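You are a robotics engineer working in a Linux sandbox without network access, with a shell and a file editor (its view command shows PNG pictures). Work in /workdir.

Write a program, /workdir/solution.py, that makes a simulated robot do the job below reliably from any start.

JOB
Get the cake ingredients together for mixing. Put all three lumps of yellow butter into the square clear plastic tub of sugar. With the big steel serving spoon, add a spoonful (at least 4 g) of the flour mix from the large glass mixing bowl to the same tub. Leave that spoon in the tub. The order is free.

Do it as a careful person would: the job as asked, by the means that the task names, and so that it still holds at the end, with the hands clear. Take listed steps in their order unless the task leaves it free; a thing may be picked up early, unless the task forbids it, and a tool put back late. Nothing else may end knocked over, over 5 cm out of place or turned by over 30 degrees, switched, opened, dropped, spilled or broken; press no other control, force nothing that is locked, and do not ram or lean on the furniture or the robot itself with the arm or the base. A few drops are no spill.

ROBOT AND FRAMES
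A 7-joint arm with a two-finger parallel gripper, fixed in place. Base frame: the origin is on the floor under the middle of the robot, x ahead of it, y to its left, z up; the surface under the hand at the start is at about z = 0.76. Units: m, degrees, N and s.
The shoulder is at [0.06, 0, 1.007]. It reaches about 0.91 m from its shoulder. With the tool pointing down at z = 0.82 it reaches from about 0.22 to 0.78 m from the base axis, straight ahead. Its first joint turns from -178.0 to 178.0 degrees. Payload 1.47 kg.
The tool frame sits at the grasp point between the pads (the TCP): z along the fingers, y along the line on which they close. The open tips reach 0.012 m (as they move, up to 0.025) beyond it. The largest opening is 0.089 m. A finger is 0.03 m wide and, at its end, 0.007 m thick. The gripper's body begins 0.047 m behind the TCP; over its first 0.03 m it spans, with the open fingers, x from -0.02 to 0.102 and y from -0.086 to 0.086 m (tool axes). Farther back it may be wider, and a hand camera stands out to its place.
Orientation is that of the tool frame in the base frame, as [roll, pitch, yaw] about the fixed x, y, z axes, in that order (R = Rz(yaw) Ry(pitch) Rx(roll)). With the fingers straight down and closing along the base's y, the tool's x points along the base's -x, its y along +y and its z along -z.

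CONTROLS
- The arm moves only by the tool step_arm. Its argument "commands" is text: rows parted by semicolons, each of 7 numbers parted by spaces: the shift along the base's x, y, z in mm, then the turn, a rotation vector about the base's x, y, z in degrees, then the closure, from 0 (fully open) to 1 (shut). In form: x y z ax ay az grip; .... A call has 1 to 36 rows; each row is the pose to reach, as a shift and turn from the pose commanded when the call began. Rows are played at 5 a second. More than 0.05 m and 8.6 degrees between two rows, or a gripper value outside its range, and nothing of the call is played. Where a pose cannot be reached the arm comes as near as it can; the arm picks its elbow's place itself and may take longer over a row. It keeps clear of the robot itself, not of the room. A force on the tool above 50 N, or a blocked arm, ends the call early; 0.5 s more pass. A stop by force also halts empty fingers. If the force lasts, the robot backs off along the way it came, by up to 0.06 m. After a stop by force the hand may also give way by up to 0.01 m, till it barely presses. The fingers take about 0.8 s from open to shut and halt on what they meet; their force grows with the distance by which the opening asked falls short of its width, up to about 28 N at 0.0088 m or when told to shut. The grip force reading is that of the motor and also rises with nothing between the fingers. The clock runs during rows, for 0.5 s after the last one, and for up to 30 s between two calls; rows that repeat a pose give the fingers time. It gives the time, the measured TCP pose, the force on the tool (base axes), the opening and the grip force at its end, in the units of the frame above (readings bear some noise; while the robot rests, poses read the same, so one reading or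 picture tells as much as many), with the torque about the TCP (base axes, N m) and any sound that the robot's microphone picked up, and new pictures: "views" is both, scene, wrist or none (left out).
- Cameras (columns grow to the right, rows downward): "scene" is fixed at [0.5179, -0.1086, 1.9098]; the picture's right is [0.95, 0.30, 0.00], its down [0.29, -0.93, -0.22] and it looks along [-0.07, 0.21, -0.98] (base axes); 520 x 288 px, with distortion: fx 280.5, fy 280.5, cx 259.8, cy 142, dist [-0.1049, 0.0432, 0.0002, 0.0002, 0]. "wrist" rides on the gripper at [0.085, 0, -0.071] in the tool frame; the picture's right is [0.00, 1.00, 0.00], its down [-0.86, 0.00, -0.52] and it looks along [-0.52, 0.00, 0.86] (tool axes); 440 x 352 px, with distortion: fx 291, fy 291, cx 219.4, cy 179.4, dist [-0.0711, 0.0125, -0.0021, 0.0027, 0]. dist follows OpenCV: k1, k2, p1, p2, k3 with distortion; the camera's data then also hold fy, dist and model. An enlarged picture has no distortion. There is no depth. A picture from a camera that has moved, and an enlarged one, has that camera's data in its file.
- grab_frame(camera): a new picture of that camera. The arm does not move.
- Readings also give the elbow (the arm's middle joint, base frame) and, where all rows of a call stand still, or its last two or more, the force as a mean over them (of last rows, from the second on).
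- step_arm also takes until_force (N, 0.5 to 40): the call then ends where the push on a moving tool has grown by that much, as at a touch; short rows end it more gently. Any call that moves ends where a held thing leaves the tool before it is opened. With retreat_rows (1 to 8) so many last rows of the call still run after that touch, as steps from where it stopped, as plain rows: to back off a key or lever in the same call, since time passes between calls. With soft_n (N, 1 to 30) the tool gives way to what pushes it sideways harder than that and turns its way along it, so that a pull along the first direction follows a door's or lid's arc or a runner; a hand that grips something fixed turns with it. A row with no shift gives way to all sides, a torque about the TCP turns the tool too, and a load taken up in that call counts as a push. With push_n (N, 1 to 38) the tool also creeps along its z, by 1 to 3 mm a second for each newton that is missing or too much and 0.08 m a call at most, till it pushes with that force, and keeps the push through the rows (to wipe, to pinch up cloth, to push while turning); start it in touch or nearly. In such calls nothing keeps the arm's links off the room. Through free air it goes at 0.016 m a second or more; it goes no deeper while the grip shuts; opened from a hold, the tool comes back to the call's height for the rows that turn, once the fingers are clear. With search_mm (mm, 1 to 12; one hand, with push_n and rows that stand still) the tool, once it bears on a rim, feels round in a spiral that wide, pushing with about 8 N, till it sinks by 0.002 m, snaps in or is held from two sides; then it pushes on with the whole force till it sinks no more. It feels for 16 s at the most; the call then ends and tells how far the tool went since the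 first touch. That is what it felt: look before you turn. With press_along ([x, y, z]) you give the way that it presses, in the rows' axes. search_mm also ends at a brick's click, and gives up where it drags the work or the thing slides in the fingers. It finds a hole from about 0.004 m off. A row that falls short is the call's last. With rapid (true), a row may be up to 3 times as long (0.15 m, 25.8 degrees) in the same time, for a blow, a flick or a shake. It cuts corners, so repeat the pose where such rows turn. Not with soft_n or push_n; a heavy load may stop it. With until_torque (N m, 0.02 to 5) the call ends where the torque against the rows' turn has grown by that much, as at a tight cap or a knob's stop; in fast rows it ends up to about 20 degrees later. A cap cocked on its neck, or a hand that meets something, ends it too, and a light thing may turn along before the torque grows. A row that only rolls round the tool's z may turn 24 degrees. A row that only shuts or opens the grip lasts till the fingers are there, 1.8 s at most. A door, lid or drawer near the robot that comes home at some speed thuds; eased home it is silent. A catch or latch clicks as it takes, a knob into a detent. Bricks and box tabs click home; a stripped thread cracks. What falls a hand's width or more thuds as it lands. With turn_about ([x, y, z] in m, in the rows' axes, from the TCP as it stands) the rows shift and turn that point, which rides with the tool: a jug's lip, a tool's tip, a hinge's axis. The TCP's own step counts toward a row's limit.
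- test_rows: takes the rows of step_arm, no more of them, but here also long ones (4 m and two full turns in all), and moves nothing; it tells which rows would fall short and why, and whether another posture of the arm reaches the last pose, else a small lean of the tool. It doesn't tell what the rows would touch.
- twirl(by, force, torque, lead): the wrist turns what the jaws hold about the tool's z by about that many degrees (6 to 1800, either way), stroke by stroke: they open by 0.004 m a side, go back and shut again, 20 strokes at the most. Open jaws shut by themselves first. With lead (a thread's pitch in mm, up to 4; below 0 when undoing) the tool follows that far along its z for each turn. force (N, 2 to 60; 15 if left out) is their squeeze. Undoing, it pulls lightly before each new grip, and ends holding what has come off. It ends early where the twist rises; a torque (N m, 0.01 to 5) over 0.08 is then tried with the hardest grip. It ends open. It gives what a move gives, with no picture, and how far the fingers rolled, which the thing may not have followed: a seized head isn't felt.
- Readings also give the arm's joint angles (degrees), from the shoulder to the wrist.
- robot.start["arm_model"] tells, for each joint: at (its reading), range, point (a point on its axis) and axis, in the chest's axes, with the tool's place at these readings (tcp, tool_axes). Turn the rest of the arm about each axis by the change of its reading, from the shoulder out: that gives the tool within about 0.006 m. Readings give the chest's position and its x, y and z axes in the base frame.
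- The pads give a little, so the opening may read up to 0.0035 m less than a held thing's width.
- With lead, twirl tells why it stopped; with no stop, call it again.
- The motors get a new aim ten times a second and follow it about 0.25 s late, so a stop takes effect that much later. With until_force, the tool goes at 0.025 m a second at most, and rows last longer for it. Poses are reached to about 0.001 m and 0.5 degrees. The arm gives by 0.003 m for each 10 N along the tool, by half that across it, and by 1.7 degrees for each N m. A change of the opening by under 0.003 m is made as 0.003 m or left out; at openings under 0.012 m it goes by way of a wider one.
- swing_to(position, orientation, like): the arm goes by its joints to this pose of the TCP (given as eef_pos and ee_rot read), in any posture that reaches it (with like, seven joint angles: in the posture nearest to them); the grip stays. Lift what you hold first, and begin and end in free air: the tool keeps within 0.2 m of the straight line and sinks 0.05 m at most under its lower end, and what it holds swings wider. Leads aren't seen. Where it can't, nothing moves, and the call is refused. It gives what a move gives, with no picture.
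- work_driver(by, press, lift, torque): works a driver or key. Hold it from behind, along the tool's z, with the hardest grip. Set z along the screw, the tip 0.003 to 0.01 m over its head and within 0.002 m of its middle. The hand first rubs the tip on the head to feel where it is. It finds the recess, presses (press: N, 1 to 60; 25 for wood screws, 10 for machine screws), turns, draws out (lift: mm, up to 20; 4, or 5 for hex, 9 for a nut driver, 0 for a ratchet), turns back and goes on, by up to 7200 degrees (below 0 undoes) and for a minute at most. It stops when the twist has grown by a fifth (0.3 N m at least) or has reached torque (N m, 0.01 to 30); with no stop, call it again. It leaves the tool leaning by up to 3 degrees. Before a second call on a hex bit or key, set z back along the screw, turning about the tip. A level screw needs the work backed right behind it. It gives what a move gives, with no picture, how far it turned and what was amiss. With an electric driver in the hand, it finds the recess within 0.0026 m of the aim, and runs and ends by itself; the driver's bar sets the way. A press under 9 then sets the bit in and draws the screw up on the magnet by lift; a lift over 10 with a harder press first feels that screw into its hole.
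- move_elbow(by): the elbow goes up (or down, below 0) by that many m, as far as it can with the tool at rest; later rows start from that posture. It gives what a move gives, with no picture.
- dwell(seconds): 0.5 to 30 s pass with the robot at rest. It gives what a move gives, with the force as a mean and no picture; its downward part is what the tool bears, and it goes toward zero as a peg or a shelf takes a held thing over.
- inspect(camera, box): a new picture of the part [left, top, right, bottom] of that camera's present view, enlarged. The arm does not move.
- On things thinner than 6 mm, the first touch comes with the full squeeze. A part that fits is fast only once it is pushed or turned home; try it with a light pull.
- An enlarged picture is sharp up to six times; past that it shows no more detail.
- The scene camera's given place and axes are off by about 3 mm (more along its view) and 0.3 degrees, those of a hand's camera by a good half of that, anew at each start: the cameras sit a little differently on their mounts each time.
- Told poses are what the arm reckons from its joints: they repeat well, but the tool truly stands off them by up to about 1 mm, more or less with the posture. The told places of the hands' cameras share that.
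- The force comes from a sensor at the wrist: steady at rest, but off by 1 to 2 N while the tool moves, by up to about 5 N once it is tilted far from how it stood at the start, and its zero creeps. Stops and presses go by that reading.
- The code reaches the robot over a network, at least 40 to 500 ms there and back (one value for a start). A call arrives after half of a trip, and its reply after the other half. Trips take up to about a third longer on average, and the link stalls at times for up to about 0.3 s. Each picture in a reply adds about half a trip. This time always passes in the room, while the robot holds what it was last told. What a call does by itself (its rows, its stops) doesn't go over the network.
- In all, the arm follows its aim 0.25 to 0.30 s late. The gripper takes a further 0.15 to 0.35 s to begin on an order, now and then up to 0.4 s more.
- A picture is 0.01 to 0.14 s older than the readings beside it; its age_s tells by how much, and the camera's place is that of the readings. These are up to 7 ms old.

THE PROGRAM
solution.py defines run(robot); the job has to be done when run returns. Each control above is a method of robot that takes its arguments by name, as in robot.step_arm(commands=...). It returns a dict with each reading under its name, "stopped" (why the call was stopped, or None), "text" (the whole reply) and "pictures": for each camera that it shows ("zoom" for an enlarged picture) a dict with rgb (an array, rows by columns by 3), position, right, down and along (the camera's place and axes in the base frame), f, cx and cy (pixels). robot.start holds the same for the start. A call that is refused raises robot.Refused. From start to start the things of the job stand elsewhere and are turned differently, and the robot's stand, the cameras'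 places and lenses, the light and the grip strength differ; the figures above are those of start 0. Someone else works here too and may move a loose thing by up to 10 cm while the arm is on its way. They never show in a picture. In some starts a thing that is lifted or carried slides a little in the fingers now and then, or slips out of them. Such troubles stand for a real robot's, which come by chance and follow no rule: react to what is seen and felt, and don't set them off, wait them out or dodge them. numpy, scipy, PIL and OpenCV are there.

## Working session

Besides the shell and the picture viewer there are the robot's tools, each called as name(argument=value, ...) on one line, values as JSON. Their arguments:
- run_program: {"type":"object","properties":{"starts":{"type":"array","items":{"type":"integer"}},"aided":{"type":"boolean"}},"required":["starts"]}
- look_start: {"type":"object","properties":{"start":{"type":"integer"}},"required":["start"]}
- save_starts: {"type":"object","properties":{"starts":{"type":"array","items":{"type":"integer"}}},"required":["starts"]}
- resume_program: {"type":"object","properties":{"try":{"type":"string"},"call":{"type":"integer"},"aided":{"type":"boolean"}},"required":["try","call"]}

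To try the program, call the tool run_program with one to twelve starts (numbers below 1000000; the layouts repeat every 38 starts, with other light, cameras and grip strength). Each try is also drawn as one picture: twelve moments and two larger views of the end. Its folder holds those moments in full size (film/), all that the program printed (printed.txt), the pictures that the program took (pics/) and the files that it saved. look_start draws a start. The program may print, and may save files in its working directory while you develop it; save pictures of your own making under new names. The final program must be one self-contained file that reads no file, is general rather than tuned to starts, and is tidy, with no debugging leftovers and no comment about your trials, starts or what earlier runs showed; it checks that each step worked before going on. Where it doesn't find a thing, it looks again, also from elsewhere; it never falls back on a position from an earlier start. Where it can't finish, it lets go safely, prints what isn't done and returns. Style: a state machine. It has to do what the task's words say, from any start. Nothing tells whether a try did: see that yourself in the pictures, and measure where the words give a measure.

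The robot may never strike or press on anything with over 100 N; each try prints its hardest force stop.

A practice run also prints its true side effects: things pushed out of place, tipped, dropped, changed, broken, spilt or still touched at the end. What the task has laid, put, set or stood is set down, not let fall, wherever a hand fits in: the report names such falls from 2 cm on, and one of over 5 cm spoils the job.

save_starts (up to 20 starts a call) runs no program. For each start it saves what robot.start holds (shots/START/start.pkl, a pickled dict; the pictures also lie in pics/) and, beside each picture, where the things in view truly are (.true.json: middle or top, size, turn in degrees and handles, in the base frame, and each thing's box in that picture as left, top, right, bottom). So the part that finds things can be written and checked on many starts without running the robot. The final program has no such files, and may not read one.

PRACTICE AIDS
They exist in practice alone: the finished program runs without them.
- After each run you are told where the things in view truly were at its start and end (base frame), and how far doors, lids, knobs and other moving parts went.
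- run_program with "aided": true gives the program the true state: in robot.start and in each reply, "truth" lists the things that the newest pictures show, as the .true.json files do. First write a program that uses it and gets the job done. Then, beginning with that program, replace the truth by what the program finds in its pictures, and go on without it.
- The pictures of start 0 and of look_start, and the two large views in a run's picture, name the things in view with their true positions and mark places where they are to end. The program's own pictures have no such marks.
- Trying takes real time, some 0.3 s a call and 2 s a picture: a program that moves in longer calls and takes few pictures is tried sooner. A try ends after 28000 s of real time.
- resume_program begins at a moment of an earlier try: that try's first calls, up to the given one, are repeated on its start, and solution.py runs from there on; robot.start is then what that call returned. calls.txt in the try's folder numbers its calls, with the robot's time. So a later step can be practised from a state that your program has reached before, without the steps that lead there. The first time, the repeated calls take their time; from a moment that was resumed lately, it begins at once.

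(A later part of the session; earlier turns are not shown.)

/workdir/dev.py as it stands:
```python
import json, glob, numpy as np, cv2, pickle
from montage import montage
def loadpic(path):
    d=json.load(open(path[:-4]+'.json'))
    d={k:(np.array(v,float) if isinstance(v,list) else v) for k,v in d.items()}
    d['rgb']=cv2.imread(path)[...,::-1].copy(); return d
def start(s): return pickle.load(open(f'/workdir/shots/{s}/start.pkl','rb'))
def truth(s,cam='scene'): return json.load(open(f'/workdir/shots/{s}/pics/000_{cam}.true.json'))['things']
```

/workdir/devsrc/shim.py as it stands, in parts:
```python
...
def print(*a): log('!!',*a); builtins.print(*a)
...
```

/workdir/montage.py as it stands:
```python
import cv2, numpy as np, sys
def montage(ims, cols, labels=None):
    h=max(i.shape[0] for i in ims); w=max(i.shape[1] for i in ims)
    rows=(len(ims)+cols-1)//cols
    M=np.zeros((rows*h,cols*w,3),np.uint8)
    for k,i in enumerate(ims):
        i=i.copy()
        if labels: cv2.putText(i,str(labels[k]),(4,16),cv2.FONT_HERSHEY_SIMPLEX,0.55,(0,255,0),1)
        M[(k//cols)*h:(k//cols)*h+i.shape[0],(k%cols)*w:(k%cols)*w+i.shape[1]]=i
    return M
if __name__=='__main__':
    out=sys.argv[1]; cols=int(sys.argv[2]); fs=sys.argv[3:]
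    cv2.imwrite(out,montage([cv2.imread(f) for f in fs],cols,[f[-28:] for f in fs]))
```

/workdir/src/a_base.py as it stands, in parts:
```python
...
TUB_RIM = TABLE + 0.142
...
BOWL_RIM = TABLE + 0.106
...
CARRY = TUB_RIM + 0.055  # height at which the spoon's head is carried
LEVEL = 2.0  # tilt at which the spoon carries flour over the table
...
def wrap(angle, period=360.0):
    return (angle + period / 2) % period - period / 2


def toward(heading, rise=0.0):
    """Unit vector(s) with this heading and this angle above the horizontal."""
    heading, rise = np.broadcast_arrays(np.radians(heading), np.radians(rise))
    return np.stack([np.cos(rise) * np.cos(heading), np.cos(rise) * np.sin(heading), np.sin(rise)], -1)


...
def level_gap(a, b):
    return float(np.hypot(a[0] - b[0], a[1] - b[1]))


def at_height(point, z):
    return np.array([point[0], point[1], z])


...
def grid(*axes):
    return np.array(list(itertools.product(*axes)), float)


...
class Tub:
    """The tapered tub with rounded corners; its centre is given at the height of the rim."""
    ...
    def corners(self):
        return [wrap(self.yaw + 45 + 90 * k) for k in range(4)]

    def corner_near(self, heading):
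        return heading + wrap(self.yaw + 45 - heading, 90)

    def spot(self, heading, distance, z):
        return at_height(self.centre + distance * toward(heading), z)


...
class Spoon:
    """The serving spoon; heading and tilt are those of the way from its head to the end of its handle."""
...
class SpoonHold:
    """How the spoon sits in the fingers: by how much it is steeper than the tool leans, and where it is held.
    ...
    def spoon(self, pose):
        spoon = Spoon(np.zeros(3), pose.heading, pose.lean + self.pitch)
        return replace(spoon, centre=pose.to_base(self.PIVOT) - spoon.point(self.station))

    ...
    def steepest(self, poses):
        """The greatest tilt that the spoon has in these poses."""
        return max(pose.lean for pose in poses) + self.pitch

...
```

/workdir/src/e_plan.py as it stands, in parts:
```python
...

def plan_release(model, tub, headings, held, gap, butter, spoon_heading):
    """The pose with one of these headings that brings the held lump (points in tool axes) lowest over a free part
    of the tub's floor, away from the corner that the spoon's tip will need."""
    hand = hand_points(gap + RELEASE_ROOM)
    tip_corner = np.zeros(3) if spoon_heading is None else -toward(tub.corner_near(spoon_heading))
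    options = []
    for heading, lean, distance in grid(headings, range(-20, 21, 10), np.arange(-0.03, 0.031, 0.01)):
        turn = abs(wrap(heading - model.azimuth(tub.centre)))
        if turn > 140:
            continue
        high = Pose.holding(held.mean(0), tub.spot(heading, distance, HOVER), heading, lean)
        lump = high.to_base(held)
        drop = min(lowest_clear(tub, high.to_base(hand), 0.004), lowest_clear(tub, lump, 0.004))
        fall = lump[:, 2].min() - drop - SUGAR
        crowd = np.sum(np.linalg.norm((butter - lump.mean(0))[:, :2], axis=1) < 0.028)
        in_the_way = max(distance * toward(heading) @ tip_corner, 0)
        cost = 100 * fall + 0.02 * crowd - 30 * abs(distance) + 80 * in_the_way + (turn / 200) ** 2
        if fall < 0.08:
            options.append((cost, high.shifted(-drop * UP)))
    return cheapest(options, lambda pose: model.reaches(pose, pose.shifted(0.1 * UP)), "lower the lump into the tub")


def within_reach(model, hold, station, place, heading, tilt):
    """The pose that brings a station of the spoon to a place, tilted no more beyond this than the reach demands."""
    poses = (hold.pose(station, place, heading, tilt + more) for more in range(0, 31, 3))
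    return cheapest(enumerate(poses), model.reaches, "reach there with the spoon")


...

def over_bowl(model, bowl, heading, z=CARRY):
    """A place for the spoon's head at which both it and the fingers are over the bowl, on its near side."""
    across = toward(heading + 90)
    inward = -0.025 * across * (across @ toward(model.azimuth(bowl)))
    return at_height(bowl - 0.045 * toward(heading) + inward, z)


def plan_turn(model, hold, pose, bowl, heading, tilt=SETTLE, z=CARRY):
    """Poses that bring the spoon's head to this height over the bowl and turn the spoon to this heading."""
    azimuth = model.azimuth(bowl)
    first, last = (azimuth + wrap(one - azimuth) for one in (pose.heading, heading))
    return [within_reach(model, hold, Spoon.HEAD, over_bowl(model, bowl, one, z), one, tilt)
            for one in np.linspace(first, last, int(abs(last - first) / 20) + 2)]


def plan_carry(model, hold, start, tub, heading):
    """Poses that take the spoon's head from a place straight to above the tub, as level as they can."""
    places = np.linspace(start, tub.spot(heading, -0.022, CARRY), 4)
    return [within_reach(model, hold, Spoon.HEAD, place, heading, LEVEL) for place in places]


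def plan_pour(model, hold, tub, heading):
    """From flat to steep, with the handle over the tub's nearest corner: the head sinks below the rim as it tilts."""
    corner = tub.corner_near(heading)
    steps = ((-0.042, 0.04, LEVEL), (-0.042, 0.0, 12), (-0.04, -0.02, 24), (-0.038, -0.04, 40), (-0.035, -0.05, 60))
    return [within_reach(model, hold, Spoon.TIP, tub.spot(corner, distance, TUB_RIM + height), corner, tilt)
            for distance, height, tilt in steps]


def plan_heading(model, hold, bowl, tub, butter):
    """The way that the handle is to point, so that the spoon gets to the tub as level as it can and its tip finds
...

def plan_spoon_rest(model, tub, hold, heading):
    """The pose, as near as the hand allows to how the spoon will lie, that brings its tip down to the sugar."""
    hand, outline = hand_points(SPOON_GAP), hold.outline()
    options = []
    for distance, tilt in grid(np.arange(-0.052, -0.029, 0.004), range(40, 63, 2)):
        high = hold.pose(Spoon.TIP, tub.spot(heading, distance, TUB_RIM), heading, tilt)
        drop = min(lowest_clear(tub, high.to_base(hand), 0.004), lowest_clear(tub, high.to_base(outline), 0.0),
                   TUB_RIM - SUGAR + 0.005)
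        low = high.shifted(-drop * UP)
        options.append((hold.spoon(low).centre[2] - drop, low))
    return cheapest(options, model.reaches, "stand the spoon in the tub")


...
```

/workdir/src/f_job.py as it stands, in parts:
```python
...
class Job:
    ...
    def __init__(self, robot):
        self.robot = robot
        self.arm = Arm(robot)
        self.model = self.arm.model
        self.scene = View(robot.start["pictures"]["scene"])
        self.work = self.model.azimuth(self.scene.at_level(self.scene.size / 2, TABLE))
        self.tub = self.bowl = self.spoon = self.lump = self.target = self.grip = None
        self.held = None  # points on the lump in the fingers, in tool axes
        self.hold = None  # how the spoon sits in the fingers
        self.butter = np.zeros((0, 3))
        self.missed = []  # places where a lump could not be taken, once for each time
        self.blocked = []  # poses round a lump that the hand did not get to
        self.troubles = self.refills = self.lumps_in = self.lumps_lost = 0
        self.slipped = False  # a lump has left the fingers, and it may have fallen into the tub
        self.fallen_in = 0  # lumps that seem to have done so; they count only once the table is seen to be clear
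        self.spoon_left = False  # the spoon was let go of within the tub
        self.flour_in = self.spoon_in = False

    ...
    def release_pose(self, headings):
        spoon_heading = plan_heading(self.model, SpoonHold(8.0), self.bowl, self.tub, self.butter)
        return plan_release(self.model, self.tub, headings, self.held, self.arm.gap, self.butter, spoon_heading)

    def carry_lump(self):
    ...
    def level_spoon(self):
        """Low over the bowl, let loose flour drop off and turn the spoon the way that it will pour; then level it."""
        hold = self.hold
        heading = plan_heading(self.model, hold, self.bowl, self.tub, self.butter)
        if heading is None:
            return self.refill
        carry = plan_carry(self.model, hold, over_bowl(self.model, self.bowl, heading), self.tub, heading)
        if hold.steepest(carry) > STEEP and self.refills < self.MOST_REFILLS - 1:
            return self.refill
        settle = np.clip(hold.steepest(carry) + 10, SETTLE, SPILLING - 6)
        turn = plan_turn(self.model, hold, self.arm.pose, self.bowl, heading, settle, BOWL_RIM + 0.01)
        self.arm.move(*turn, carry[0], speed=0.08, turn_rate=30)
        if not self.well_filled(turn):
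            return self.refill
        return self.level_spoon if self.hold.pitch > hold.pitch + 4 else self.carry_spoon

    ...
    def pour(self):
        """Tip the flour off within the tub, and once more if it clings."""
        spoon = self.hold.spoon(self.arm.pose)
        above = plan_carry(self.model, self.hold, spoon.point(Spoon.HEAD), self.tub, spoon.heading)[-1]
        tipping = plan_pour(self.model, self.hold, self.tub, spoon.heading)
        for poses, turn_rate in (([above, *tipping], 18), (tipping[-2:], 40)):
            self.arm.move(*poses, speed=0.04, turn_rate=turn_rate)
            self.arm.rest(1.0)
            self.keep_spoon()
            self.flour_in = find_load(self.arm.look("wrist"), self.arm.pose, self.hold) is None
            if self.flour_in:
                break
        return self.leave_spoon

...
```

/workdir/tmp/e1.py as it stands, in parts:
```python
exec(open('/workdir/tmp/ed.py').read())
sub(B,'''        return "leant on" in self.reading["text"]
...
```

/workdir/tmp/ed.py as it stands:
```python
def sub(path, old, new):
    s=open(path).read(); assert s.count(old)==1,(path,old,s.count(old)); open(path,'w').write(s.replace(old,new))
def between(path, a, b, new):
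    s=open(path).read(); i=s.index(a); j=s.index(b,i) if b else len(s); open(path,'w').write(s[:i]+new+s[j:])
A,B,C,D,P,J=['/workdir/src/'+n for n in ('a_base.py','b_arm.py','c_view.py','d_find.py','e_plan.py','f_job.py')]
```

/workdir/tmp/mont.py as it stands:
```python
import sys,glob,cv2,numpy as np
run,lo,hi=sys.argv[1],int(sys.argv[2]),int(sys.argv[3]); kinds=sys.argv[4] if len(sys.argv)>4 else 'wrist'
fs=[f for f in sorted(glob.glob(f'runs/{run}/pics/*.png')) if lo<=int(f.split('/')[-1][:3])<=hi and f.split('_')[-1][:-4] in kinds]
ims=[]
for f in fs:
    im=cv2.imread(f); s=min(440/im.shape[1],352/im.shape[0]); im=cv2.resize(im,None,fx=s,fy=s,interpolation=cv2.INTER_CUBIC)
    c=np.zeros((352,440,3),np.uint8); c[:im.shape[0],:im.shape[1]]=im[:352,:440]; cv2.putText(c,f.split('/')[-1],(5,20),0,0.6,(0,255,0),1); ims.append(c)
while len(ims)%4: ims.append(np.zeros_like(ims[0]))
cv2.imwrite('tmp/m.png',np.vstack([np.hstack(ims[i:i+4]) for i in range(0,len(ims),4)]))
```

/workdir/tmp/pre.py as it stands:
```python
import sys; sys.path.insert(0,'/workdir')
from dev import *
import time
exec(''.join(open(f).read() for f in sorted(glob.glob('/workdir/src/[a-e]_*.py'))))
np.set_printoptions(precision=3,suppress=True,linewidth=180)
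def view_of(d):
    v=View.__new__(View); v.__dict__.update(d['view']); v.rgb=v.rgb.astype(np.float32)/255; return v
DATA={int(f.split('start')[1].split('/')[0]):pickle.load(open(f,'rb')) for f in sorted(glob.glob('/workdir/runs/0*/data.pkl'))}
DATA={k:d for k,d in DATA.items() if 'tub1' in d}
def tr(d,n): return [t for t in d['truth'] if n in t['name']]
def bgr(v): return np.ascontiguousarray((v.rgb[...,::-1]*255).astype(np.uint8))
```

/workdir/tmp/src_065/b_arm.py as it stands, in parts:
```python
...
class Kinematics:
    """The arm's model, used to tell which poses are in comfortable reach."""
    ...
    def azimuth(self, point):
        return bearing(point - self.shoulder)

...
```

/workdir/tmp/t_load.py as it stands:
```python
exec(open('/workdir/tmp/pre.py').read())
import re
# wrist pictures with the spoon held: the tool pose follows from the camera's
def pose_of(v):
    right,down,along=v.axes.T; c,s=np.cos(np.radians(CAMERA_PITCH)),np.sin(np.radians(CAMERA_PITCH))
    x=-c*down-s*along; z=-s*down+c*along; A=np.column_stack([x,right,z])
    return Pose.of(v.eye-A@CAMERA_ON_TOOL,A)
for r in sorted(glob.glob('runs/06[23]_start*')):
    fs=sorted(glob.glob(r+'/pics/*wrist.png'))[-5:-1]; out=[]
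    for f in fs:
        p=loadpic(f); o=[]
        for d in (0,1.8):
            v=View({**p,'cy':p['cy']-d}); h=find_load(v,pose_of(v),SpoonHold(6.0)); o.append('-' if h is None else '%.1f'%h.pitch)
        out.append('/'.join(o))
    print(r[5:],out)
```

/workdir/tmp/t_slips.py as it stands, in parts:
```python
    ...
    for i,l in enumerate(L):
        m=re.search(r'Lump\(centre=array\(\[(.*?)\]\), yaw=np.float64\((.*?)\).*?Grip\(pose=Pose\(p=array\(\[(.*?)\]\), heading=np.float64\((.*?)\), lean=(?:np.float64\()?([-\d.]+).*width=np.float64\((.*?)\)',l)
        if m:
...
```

View /workdir/tmp/m.png

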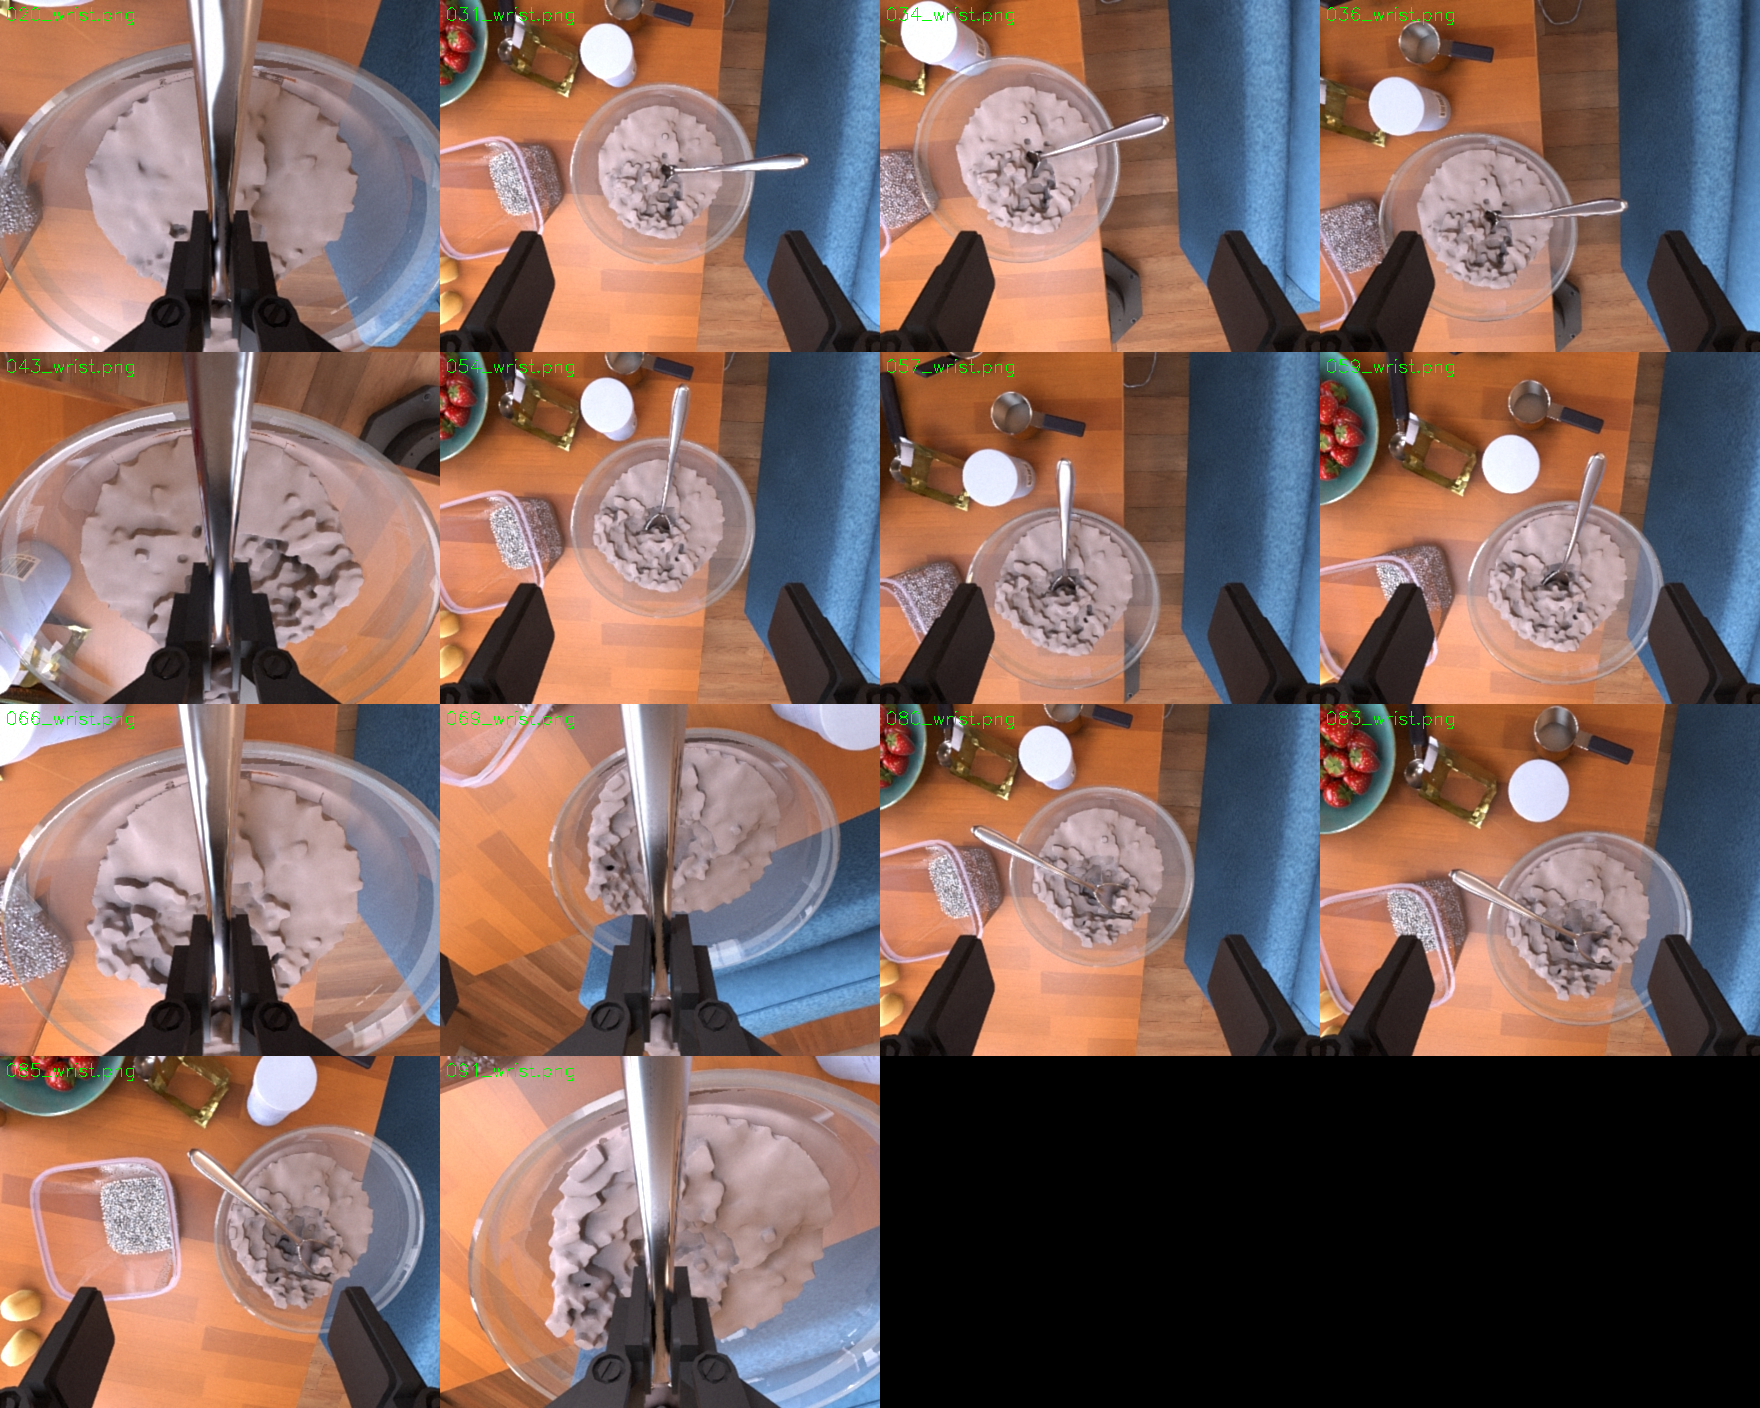

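```bash
cd /workdir; cat > tmp/t_31.py <<'E'
exec(open('/workdir/tmp/pre.py').read())
model=Kinematics(pickle.load(open('shots/5/start.pkl','rb')))
print(model.low,model.high)
tub=Tub(np.array([0.351,0.616,0.902]),-28.9); bowl=np.array([0.507,0.485,0.866]); az=model.azimuth(tub.centre)
def tl(hold,st,place,h,t):
    try: p=within_reach(model,hold,st,place,h,t); return round(p.lean+hold.pitch)
    except Trouble: return None
for pitch in (6,12,18):
  hold=SpoonHold(pitch)
  for c in tub.corners():
    steps = ((-0.042, 0.04, LEVEL), (-0.042, 0.0, 12), (-0.04, -0.02, 24), (-0.038, -0.04, 40), (-0.035, -0.05, 60))
    print(pitch,round(wrap(c-az)),'pour',[tl(hold,Spoon.TIP,tub.spot(c,d,TUB_RIM+z),c,t) for d,z,t in steps],end=' carry ')
    for a in (0,19,38,57):
        h=c+a*np.sign(wrap(c-az)); print(a,[tl(hold,Spoon.HEAD,p,h,2) for p in np.linspace(over_bowl(model,bowl,h),tub.spot(h,-0.022,CARRY),2)],end=' ')
    print()
E
python tmp/t_31.py
```

```text
[-163. -104. -163.   34. -163.  -83. -163.] [163. 106. 163. 169. 163. 166. 163.]
6 -49 pour [23, 18, 24, 40, 60] carry 0 [8, 20] 19 [2, 20] 38 [2, None] 57 [2, 2] 
6 41 pour [23, 18, 24, 40, 60] carry 0 [2, 20] 19 [2, 20] 38 [2, 20] 57 [2, 2] 
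6 131 pour [2, 12, 24, None, None] carry 0 [2, 2] 19 [None, 2] 38 [None, None] 57 [2, None] 
6 -139 pour [2, 12, 24, None, None] carry 0 [2, 2] 19 [2, 2] 38 [2, None] 57 [None, 2] 
12 -49 pour [29, 24, 24, 40, 60] carry 0 [14, 26] 19 [11, 26] 38 [2, None] 57 [2, 2] 
12 41 pour [29, 24, 24, 40, 60] carry 0 [5, 26] 19 [2, 26] 38 [2, 29] 57 [2, 2] 
12 131 pour [2, 12, 24, None, None] carry 0 [2, 2] 19 [None, 2] 38 [None, None] 57 [2, None] 
12 -139 pour [2, 12, 24, None, None] carry 0 [2, 2] 19 [2, 2] 38 [2, None] 57 [None, 2] 
18 -49 pour [None, 30, 30, 40, 60] carry 0 [20, 32] 19 [17, None] 38 [5, None] 57 [2, 2] 
18 41 pour [None, 30, 30, 40, 60] carry 0 [14, 32] 19 [2, 32] 38 [2, None] 57 [2, 2] 
18 131 pour [2, 12, 24, None, None] carry 0 [2, 2] 19 [None, 2] 38 [None, None] 57 [2, None] 
18 -139 pour [2, 12, 24, None, None] carry 0 [2, 2] 19 [2, 2] 38 [2, None] 57 [None, 2] 
```

```bash
cd /workdir; python - <<'E'
exec(open('tmp/ed.py').read())
between(P,"def over_bowl(","def plan_turn(",'''def near_side(model, place, heading, distance):
    """A place moved across the heading toward the shoulder, by this much if the heading is square to that way."""
    across = toward(heading + 90)
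    return place - distance * across * (across @ toward(model.azimuth(place)))


def over_bowl(model, bowl, heading, z=CARRY):
    """A place for the spoon's head at which both it and the fingers are over the bowl."""
    return at_height(near_side(model, bowl, heading, 0.025) - 0.045 * toward(heading), z)


''')
between(P,"def plan_pour(","def plan_spoon_rest(",'''def plan_pour(model, hold, tub, heading, corner):
    """Over the tub the handle turns from this heading to the corner; then the head sinks below the rim as it tilts."""
    turn = wrap(corner - heading)
    steps = [(near_side(model, tub.spot(one, -0.042, TUB_RIM + 0.035), one, 0.015), one, LEVEL)
             for one in heading + np.linspace(0, turn, int(abs(turn) / 15) + 1)[1:]]
    steps += [(tub.spot(corner, distance, TUB_RIM - depth), corner, tilt)
              for distance, depth, tilt in ((-0.042, 0.0, 12), (-0.04, 0.02, 24), (-0.038, 0.04, 40), (-0.035, 0.05, 60))]
    return [within_reach(model, hold, Spoon.TIP, *step) for step in steps]


def plan_headings(model, hold, bowl, tub, butter):
    """The ways that the handle is to point as the flour is carried and as it is poured; None if it can't be done.

    It is poured with the handle over a corner of the tub, where the tip finds room. It is carried the same way, or
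    as far aside as brings the hand within reach with the spoon level.
    """
    azimuth, options = model.azimuth(tub.centre), []
    for corner, aside in grid(tub.corners(), (0, 20, 40, 60)):
        heading = corner + aside * np.sign(wrap(corner - azimuth))
        start = over_bowl(model, tub.centre if bowl is None else bowl, heading)
        turns = np.abs([wrap(heading - model.azimuth(start)), wrap(heading - azimuth), wrap(corner - azimuth)])
        crowd = np.sum(np.linalg.norm((butter - tub.spot(corner, -0.04, 0))[:, :2], axis=1) < 0.022)
        if turns.max() <= 150:
            options.append((crowd / 25 + abs(turns[0] - 70) / 90 + aside / 40, heading, corner, start))
    best = (np.inf, None, None)
    for cost, heading, corner, start in sorted(options, key=lambda option: option[0]):
        if cost >= best[0]:
            break
        with suppress(Trouble):
            plan_pour(model, hold, tub, heading, corner)
            tilt = hold.steepest(plan_carry(model, hold, start, tub, heading))
            best = min(best, (cost + tilt / 10 + (tilt / 12) ** 2, heading, corner))
    return best[1:]


''')
sub(P,"def plan_release(model, tub, headings, held, gap, butter, spoon_heading):","def plan_release(model, tub, headings, held, gap, butter, handle_corner):")
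sub(P,"tip_corner = np.zeros(3) if spoon_heading is None else -toward(tub.corner_near(spoon_heading))","tip_corner = np.zeros(3) if handle_corner is None else -toward(handle_corner)")
sub(J,"""        spoon_heading = plan_heading(self.model, SpoonHold(8.0), self.bowl, self.tub, self.butter)
        return plan_release(self.model, self.tub, headings, self.held, self.arm.gap, self.butter, spoon_heading)
""","""        _, corner = plan_headings(self.model, SpoonHold(8.0), self.bowl, self.tub, self.butter)
        return plan_release(self.model, self.tub, headings, self.held, self.arm.gap, self.butter, corner)
""")
sub(J,"heading = plan_heading(self.model, hold, self.bowl, self.tub, self.butter)","heading, self.corner = plan_headings(self.model, hold, self.bowl, self.tub, self.butter)")
sub(J,"tipping = plan_pour(self.model, self.hold, self.tub, spoon.heading)","tipping = plan_pour(self.model, self.hold, self.tub, spoon.heading, self.tub.corner_near(self.corner))")
sub(J,"""        self.hold = None  # how the spoon sits in the fingers
""","""        self.hold = None  # how the spoon sits in the fingers
        self.corner = None  # heading of the tub's corner that its handle is to lie in
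""")
sub(J,"turn the spoon the way that it will pour; then level it.","turn the spoon the way that it is carried; then level it.")
E
cat > tmp/t_tilt.py <<'E'
exec(open('/workdir/tmp/pre.py').read())
from multiprocessing import Pool
model=Kinematics(pickle.load(open('shots/5/start.pkl','rb')))
def one(job):
    k,more=job
    T=truth(k); t=[x for x in T if 'plastic tub' in x['name']][0]; tub=Tub(at_height(t['centre'],TUB_RIM)+more*toward(model.azimuth(t['centre'])),t['yaw'])
    bowl=at_height([x for x in T if 'glass mixing' in x['name']][0]['centre'],BOWL_RIM); out=[]
    for pitch in (6,12,18,25):
        hold=SpoonHold(pitch); t0=time.process_time()
        h,c=plan_headings(model,hold,bowl,tub,np.zeros((0,3)))
        if h is None: out.append('   none      '); continue
        tilt=hold.steepest(plan_carry(model,hold,over_bowl(model,bowl,h),tub,h))
        t2=hold.steepest(plan_pour(model,hold,tub,h,c)[:-3])
        out.append('%4.0f%+3.0f %2.0f/%2.0f'%(wrap(c-model.azimuth(tub.centre)),wrap(h-c),tilt,t2))
    return '%2d r%.2f %.2f | '%(k,level_gap(tub.centre,model.shoulder),level_gap(bowl,model.shoulder))+' | '.join(out)+' %.1fs'%(time.process_time()-t0)
if __name__=='__main__':
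    with Pool(2) as p: print('\n'.join(p.map(one,[(k,0) for k in (0,1,2,6,11,13,18,21,26,28)]+[(k,m) for k in (31,34,37) for m in (0,0.008,0.016,0.04,0.08)])))
E
python tmp/t_tilt.py
```

```text
 0 r0.56 0.60 |   45 +0  2/12 |   45 +0  2/12 |   45 +0  2/12 |   45 +0  5/12 0.3s
 1 r0.55 0.61 |   22 +0  2/12 |   22 +0  2/12 |   22 +0  5/12 |   22+20  5/14 0.5s
 2 r0.48 0.61 | -101 +0  2/12 | -101 +0  2/12 | -101 +0  2/12 | -101 +0  2/12 0.1s
 6 r0.47 0.65 |   31 +0  2/12 |   31+20  2/12 |   31+20  2/12 | -149 +0  2/12 0.5s
11 r0.61 0.60 |  -86 +0  2/12 |  -86 +0  2/12 |  -86 +0  2/12 |  -86-20  2/12 0.7s
13 r0.54 0.61 |   20 +0  2/12 |   20 +0  2/12 |   20 +0  2/12 |  -70-20  2/12 0.4s
18 r0.54 0.61 |   32 +0  2/12 |   32 +0  2/12 |   32 +0  2/12 |   32+20  2/12 0.3s
21 r0.48 0.65 |   25 +0  2/12 |   25+20  2/12 |  115 +0  2/12 |  115 +0  2/12 0.5s
26 r0.58 0.60 |   29 +0  2/12 |   29 +0  2/12 |   29+20  2/12 |  -61-20  2/12 0.4s
28 r0.59 0.59 |   36 +0  2/12 |  -54 +0  2/12 |   36+20  2/12 |  -54-40  2/12 0.8s
31 r0.67 0.66 |  -49-40  2/17 |  -49-40  2/23 |  -49-60  2/29 |    none       2.4s
31 r0.68 0.66 |  -49-60  2/20 |  -49-60  2/26 |  -49-60  2/32 |    none       2.2s
31 r0.69 0.66 |  -49-60  2/21 |  -49-60  2/27 |  -49-60  2/33 |    none       1.9s
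31 r0.71 0.66 |   41 +0 29/27 |    none       |    none       |    none       1.2s
31 r0.75 0.66 |    none       |    none       |    none       |    none       1.1s
34 r0.63 0.65 |   54 +0  2/12 |   54+20  2/12 |   54+20  2/17 |   54+40  2/23 2.7s
34 r0.64 0.65 |   54 +0  5/12 |   54+20  2/12 |   54+40  2/18 |   54+40  2/26 3.0s
34 r0.65 0.65 |   54+20  2/12 |  -36-40  2/20 |   54+40  2/21 |   54+40  2/29 3.7s
34 r0.67 0.65 |   54+40  2/17 |   54+40  2/23 |   54+40  2/29 |    none       2.4s
34 r0.71 0.65 |  -36 +0 29/27 |    none       |    none       |    none       1.3s
37 r0.65 0.66 |  -69-20  2/12 |  -69-20  2/12 |  -69-20  5/15 |  -69-40  2/23 1.9s
37 r0.66 0.66 |  -69-20  2/12 |  -69-20  2/12 |  -69-20  5/18 |  -69-40  2/27 2.0s
37 r0.67 0.66 |  -69-20  2/12 |  -69-20  2/15 |  -69-20  5/24 |  -69-40  2/32 2.3s
37 r0.69 0.66 |  -69-40  2/21 |  -69-40  2/30 |    none       |    none       2.0s
37 r0.73 0.66 |   21 +0 32/30 |    none       |    none       |    none       1.1s
```

```bash
cd /workdir; grep -v "grab_frame\|inspect" runs/069_start0/log.txt | sed 's/np.float64//g' | cut -c1-230 | grep -A7 "STATE scoop\|STATE refill" | head -60;  python tmp/mont.py 069_start0 15 125 wrist
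```

```text
STATE scoop cpu 14.0
  16 step_arm t44.3 p[0.6809, -0.0625, 0.8881] rot[179.9, 1.0, 5.7] F[0.5, -0.1, -1.3] gap 0.0072 sq 27.6 ask 0.0000 q[-5, 35, -1, 81, 0, 65, -12] 
   -> SpoonHold(pitch=(6.0), station=(0.016))
STATE refill cpu 14.2
  18 step_arm t52.5 p[0.6594, -0.152, 0.9484] rot[179.6, -46.1, -85.9] F[-0.1, 0.4, -0.9] gap 0.0072 sq 28.1 ask 0.0000 q[21, 30, -26, 93, -39, 61, 104] 
  19 step_arm t55.8 p[0.6571, -0.1301, 0.8996] rot[179.6, -46.2, -85.9] F[0.0, -0.7, -0.7] gap 0.0072 sq 28.1 ask 0.0000 q[22, 33, -25, 96, -39, 58, 110] stopped in row 10: the force on the tool changed by as much as was asked
  20 step_arm t57.3 p[0.6582, -0.1304, 0.91] rot[-179.7, -46.2, -86.4] F[-0.2, -0.5, -1.1] gap 0.0072 sq 28.0 ask 0.0000 q[22, 32, -26, 96, -39, 59, 109] 
  21 step_arm t59.8 p[0.6574, -0.1071, 0.9028] rot[-179.7, -28.5, -86.8] F[-0.1, -0.3, -0.1] gap 0.0072 sq 28.2 ask 0.0000 q[14, 29, -19, 94, -23, 57, 97] stopped in row 7: the force on the tool changed by as much as was asked
  22 step_arm t60.7 p[0.6566, -0.1073, 0.8959] rot[179.8, -29.1, -86.6] F[0.0, 0.3, -0.6] gap 0.0 sq 22.9 ask 0.0000 q[14, 30, -19, 94, -24, 57, 98] stopped in row 2: the held thing left the tool
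!! refill: the held thing slipped
STATE recover cpu 14.3
--
STATE refill cpu 23.0
  40 step_arm t107.9 p[0.7617, -0.0998, 0.9777] rot[-179.9, -46.3, -16.4] F[-0.5, -0.3, -1.0] gap 0.0112 sq 27.9 ask 0.0000 q[2, 24, -12, 105, -19, 6, 27] 
  41 step_arm t111.3 p[0.7387, -0.0922, 0.9259] rot[179.9, -46.4, -16.3] F[0.1, -0.5, -0.8] gap 0.0112 sq 28.0 ask 0.0000 q[10, 26, -21, 113, -22, -4, 33] stopped in row 10: the force on the tool changed by as much as was asked
  42 step_arm t112.9 p[0.7395, -0.0931, 0.9361] rot[-180.0, -46.4, -16.3] F[-0.3, -0.4, -1.0] gap 0.0112 sq 27.7 ask 0.0000 q[8, 25, -20, 112, -22, -2, 32] 
  43 step_arm t115.0 p[0.7249, -0.0901, 0.9266] rot[-179.9, -27.9, -16.5] F[0.8, -0.7, 0.1] gap 0.0112 sq 27.2 ask 0.0000 q[-6, 24, -1, 102, -9, 26, 17] 
  44 step_arm t116.3 p[0.7253, -0.09, 0.9252] rot[-179.9, -27.8, -16.5] F[0.0, -0.8, -1.0] gap 0.0112 sq 27.5 ask 0.0000 q[-6, 24, -1, 102, -9, 26, 16] stopped in row 3: the force on the tool changed by as much as was asked
  45 step_arm t117.7 p[0.7252, -0.09, 0.9265] rot[-179.9, -27.8, -16.5] F[-0.3, -0.7, -0.4] gap 0.03 sq 0.1 ask 0.0300 q[-6, 24, -1, 102, -9, 26, 16] 
  46 step_arm t120.0 p[0.7113, -0.0859, 0.9728] rot[179.7, -28.1, -16.3] F[0.0, -0.4, -0.3] gap 0.03 sq 0.1 ask 0.0300 q[-6, 18, -1, 103, -9, 31, 16] 
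--
STATE refill cpu 30.9
  57 step_arm t150.9 p[0.6615, -0.1876, 0.9856] rot[179.8, -45.9, -86.4] F[0.0, -0.4, -0.9] gap 0.0112 sq 28.2 ask 0.0000 q[18, 28, -27, 90, -38, 62, 99] 
  58 step_arm t155.4 p[0.6594, -0.1551, 0.9178] rot[179.9, -45.8, -86.4] F[-0.2, -0.7, 0.9] gap 0.0112 sq 27.7 ask 0.0000 q[20, 32, -26, 95, -39, 58, 107] stopped in row 12: the force on the tool changed by as much as was asked
  59 step_arm t156.9 p[0.6592, -0.1562, 0.9282] rot[179.9, -45.9, -86.4] F[-0.1, -0.6, -1.1] gap 0.0112 sq 27.8 ask 0.0000 q[20, 31, -26, 94, -39, 59, 106] 
  60 step_arm t159.1 p[0.6593, -0.1507, 0.9174] rot[179.9, -28.2, -86.5] F[-0.4, -0.6, -0.9] gap 0.0112 sq 28.3 ask 0.0000 q[10, 29, -20, 92, -22, 57, 92] 
  61 step_arm t161.6 p[0.6585, -0.1503, 0.8847] rot[179.9, -28.0, -86.5] F[0.1, -0.3, 0.4] gap 0.0112 sq 28.0 ask 0.0000 q[10, 31, -20, 94, -22, 53, 93] stopped in row 8: the force on the tool changed by as much as was asked
  62 step_arm t163.1 p[0.6585, -0.1502, 0.8854] rot[179.9, -28.1, -86.6] F[-1.0, 0.3, 1.3] gap 0.0296 sq 0.0 ask 0.0300 q[10, 31, -20, 94, -22, 53, 93] 
  63 step_arm t165.4 p[0.6582, -0.1366, 0.9316] rot[179.9, -28.1, -86.5] F[0.2, -0.1, -0.4] gap 0.0296 sq 0.1 ask 0.0300 q[12, 28, -20, 92, -22, 59, 92] 
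--
STATE refill cpu 39.1
  74 step_arm t200.5 p[0.7761, -0.1041, 0.9914] rot[179.9, -46.2, -16.4] F[-0.6, -0.1, -0.8] gap 0.0144 sq 27.6 ask 0.0000 q[5, 26, -15, 101, -9, 8, 19] 
  75 step_arm t204.4 p[0.7461, -0.0957, 0.9242] rot[179.8, -46.3, -16.4] F[1.2, -0.9, 2.4] gap 0.0144 sq 27.6 ask 0.0000 q[10, 28, -21, 112, -10, -4, 23] 
  76 step_arm t207.1 p[0.7424, -0.0942, 0.8898] rot[179.6, -30.9, -16.3] F[-0.3, 0.2, 0.7] gap 0.0144 sq 28.0 ask 0.0000 q[-1, 30, -8, 102, -6, 18, 15] stopped in row 8: the force on the tool changed by as much as was asked
  77 step_arm t208.4 p[0.7423, -0.0942, 0.8905] rot[-180.0, -31.3, -16.5] F[-0.8, 0.6, 0.6] gap 0.03 sq 0.0 ask 0.0300 q[-1, 30, -7, 102, -6, 17, 15] 
  78 step_arm t210.7 p[0.7278, -0.0896, 0.9354] rot[-180.0, -31.3, -16.5] F[-0.2, -0.5, -0.5] gap 0.03 sq 0.0 ask 0.0300 q[0, 23, -8, 104, -6, 22, 15] 
  79 step_arm t213.3 p[0.7273, -0.0899, 1.0262] rot[-180.0, -31.3, -16.5] F[-0.3, -0.4, -0.4] gap 0.03 sq 0.1 ask 0.0300 q[0, 18, -7, 97, -5, 35, 14] 
   -> 
--
STATE scoop cpu 47.4
  89 step_arm t239.0 p[0.7053, -0.0841, 0.8882] rot[-179.9, 0.8, -16.6] F[0.0, -0.1, -1.2] gap 0.0088 sq 27.3 ask 0.0000 q[-7, 41, -1, 71, 1, 69, 9] 
   -> SpoonHold(pitch=(8.5), station=0.016)
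STATE level_spoon cpu 47.6
  91 step_arm t245.2 p[0.6527, -0.0217, 0.9759] rot[-179.7, 6.0, 62.0] F[0.0, -0.2, -1.2] gap 0.0088 sq 27.7 ask 0.0000 q[-9, 27, 12, 79, -11, 78, -57] 
   -> SpoonHold(pitch=(8.5), station=0.016)
STATE carry_spoon cpu 48.1
  93 step_arm t249.3 p[0.6256, 0.2089, 0.9755] rot[179.9, 6.3, 61.9] F[0.1, -0.3, -1.0] gap 0.0084 sq 28.2 ask 0.0000 q[10, 32, 17, 72, -13, 82, -34] 
```

View /workdir/tmp/m.png

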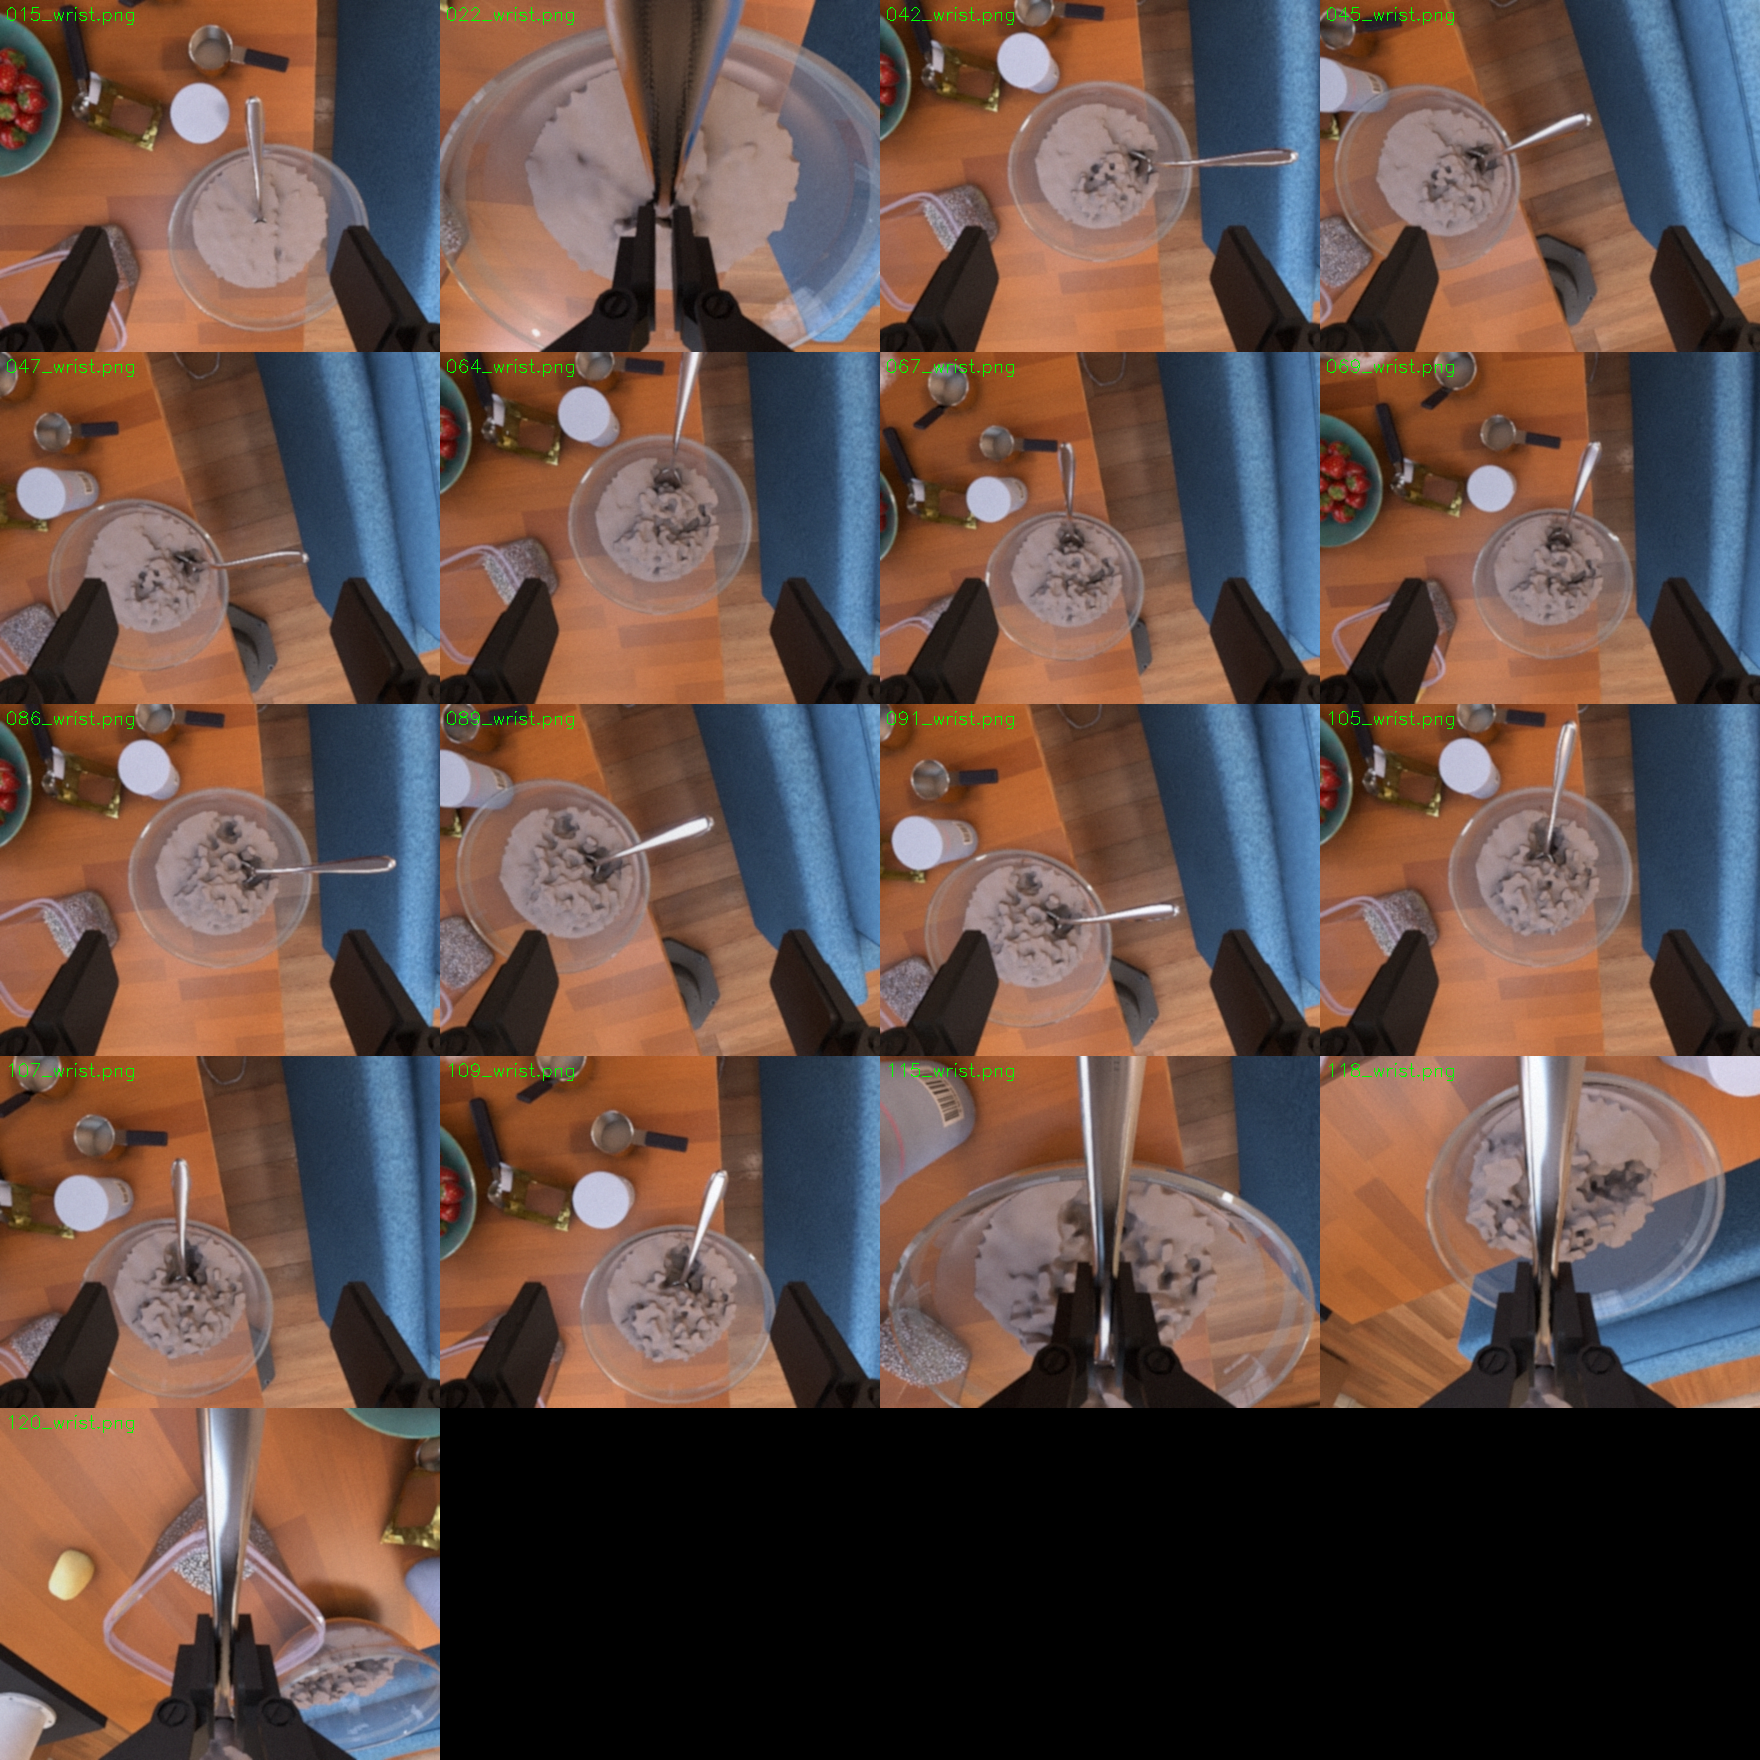

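```bash
cd /workdir; cat tmp/holdset.py; cat tmp/t_heap2.py; cat dev.py | head -40; grep -l "STATE refill" runs/*/log.txt | tr '\n' ' '; echo; grep -l "     H " runs/*/log.txt | wc -l
```

```text
exec(open('/workdir/tmp/pre.py').read())
import re
def holdset(pattern):
    out=[]
    for d in sorted(glob.glob('/workdir/runs/'+pattern)):
        pics=sorted(glob.glob(d+'/pics/*_wrist.png'))[1:]; k=-1; st=None
        for l in open(d+'/log.txt'):
            if l.startswith('STATE'): st=l.split()[1]
            m=re.search(r' p(\[.*?\]) rot(\[.*?\])',l)
            if m: p=np.array(eval(m[1])); R=Rotation.from_euler('xyz',eval(m[2]),degrees=True).as_matrix()
            if 'grab_frame wrist' in l: k+=1
            m=re.search(r'H \[(.*?)\] pitch (\S+) yaw (\S+) tilt (\S+)',l)
            if m and k>=0:
                h=wrap(bearing(R[:,1])+90); pose=Pose(p,h,float(np.degrees(np.arctan2(R[:,2]@toward(h),-R[2,2]))))
                if out and out[-1]['file']==pics[k]: continue
                out.append(dict(file=pics[k],state=st,pose=pose,R=R,centre=np.array(m[1].split(),float)/1000,pitch=float(m[2]),view=View(loadpic(pics[k])),run=d.split('/')[-1]))
    return out
exec(open('/workdir/tmp/t_load.py').read().split('for r in')[0])
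old={}; exec(''.join(open(f).read() for f in sorted(glob.glob('tmp/src_065/[a-e]_*.py'))),old)
n=0
for r in sorted(glob.glob('runs/05[479]_start*')+glob.glob('runs/06[1-5]_start*')):
    if r[5:] in ('065_start276','061_start234'): continue
    for k,f in enumerate(sorted(glob.glob(r+'/pics/*wrist.png'))[-5:-1]):
        p=loadpic(f); v=View({**p,'cy':p['cy']-1.8}); l=0.38 if k==2 else 0.52
        a=old['find_load'](v,pose_of(v),old['SpoonHold'](6.0),l); b=find_load(v,pose_of(v),SpoonHold(6.0),l); n+=1
        if (a is None)!=(b is None) or (a and abs(a.pitch-b.pitch)>1) or (k==3)!=(b is None): print(f,k,a and a.pitch,b and b.pitch)
print(n)
import json, glob, numpy as np, cv2, pickle
from montage import montage
def loadpic(path):
    d=json.load(open(path[:-4]+'.json'))
    d={k:(np.array(v,float) if isinstance(v,list) else v) for k,v in d.items()}
    d['rgb']=cv2.imread(path)[...,::-1].copy(); return d
def start(s): return pickle.load(open(f'/workdir/shots/{s}/start.pkl','rb'))
def truth(s,cam='scene'): return json.load(open(f'/workdir/shots/{s}/pics/000_{cam}.true.json'))['things']
runs/020_start17/log.txt runs/020_start5/log.txt runs/022_start17/log.txt runs/022_start34/log.txt runs/023_start17/log.txt runs/023_start31/log.txt runs/023_start5/log.txt runs/030_start125/log.txt runs/031_start119/log.txt runs/031_start125/log.txt runs/031_start31/log.txt runs/031_start37/log.txt runs/033_start139/log.txt runs/062_start246/log.txt runs/063_start259/log.txt runs/066_start276/log.txt runs/067_start283/log.txt runs/068_start31/log.txt runs/068_start5/log.txt runs/069_start0/log.txt runs/069_start2/log.txt runs/069_start3/log.txt runs/069_start31/log.txt runs/069_start34/log.txt runs/069_start69/log.txt runs/069_start72/log.txt runs/070_start10/log.txt runs/070_start12/log.txt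 runs/070_start31/log.txt runs/070_start6/log.txt runs/070_start7/log.txt runs/070_start8/log.txt runs/070_start9/log.txt 
107
```

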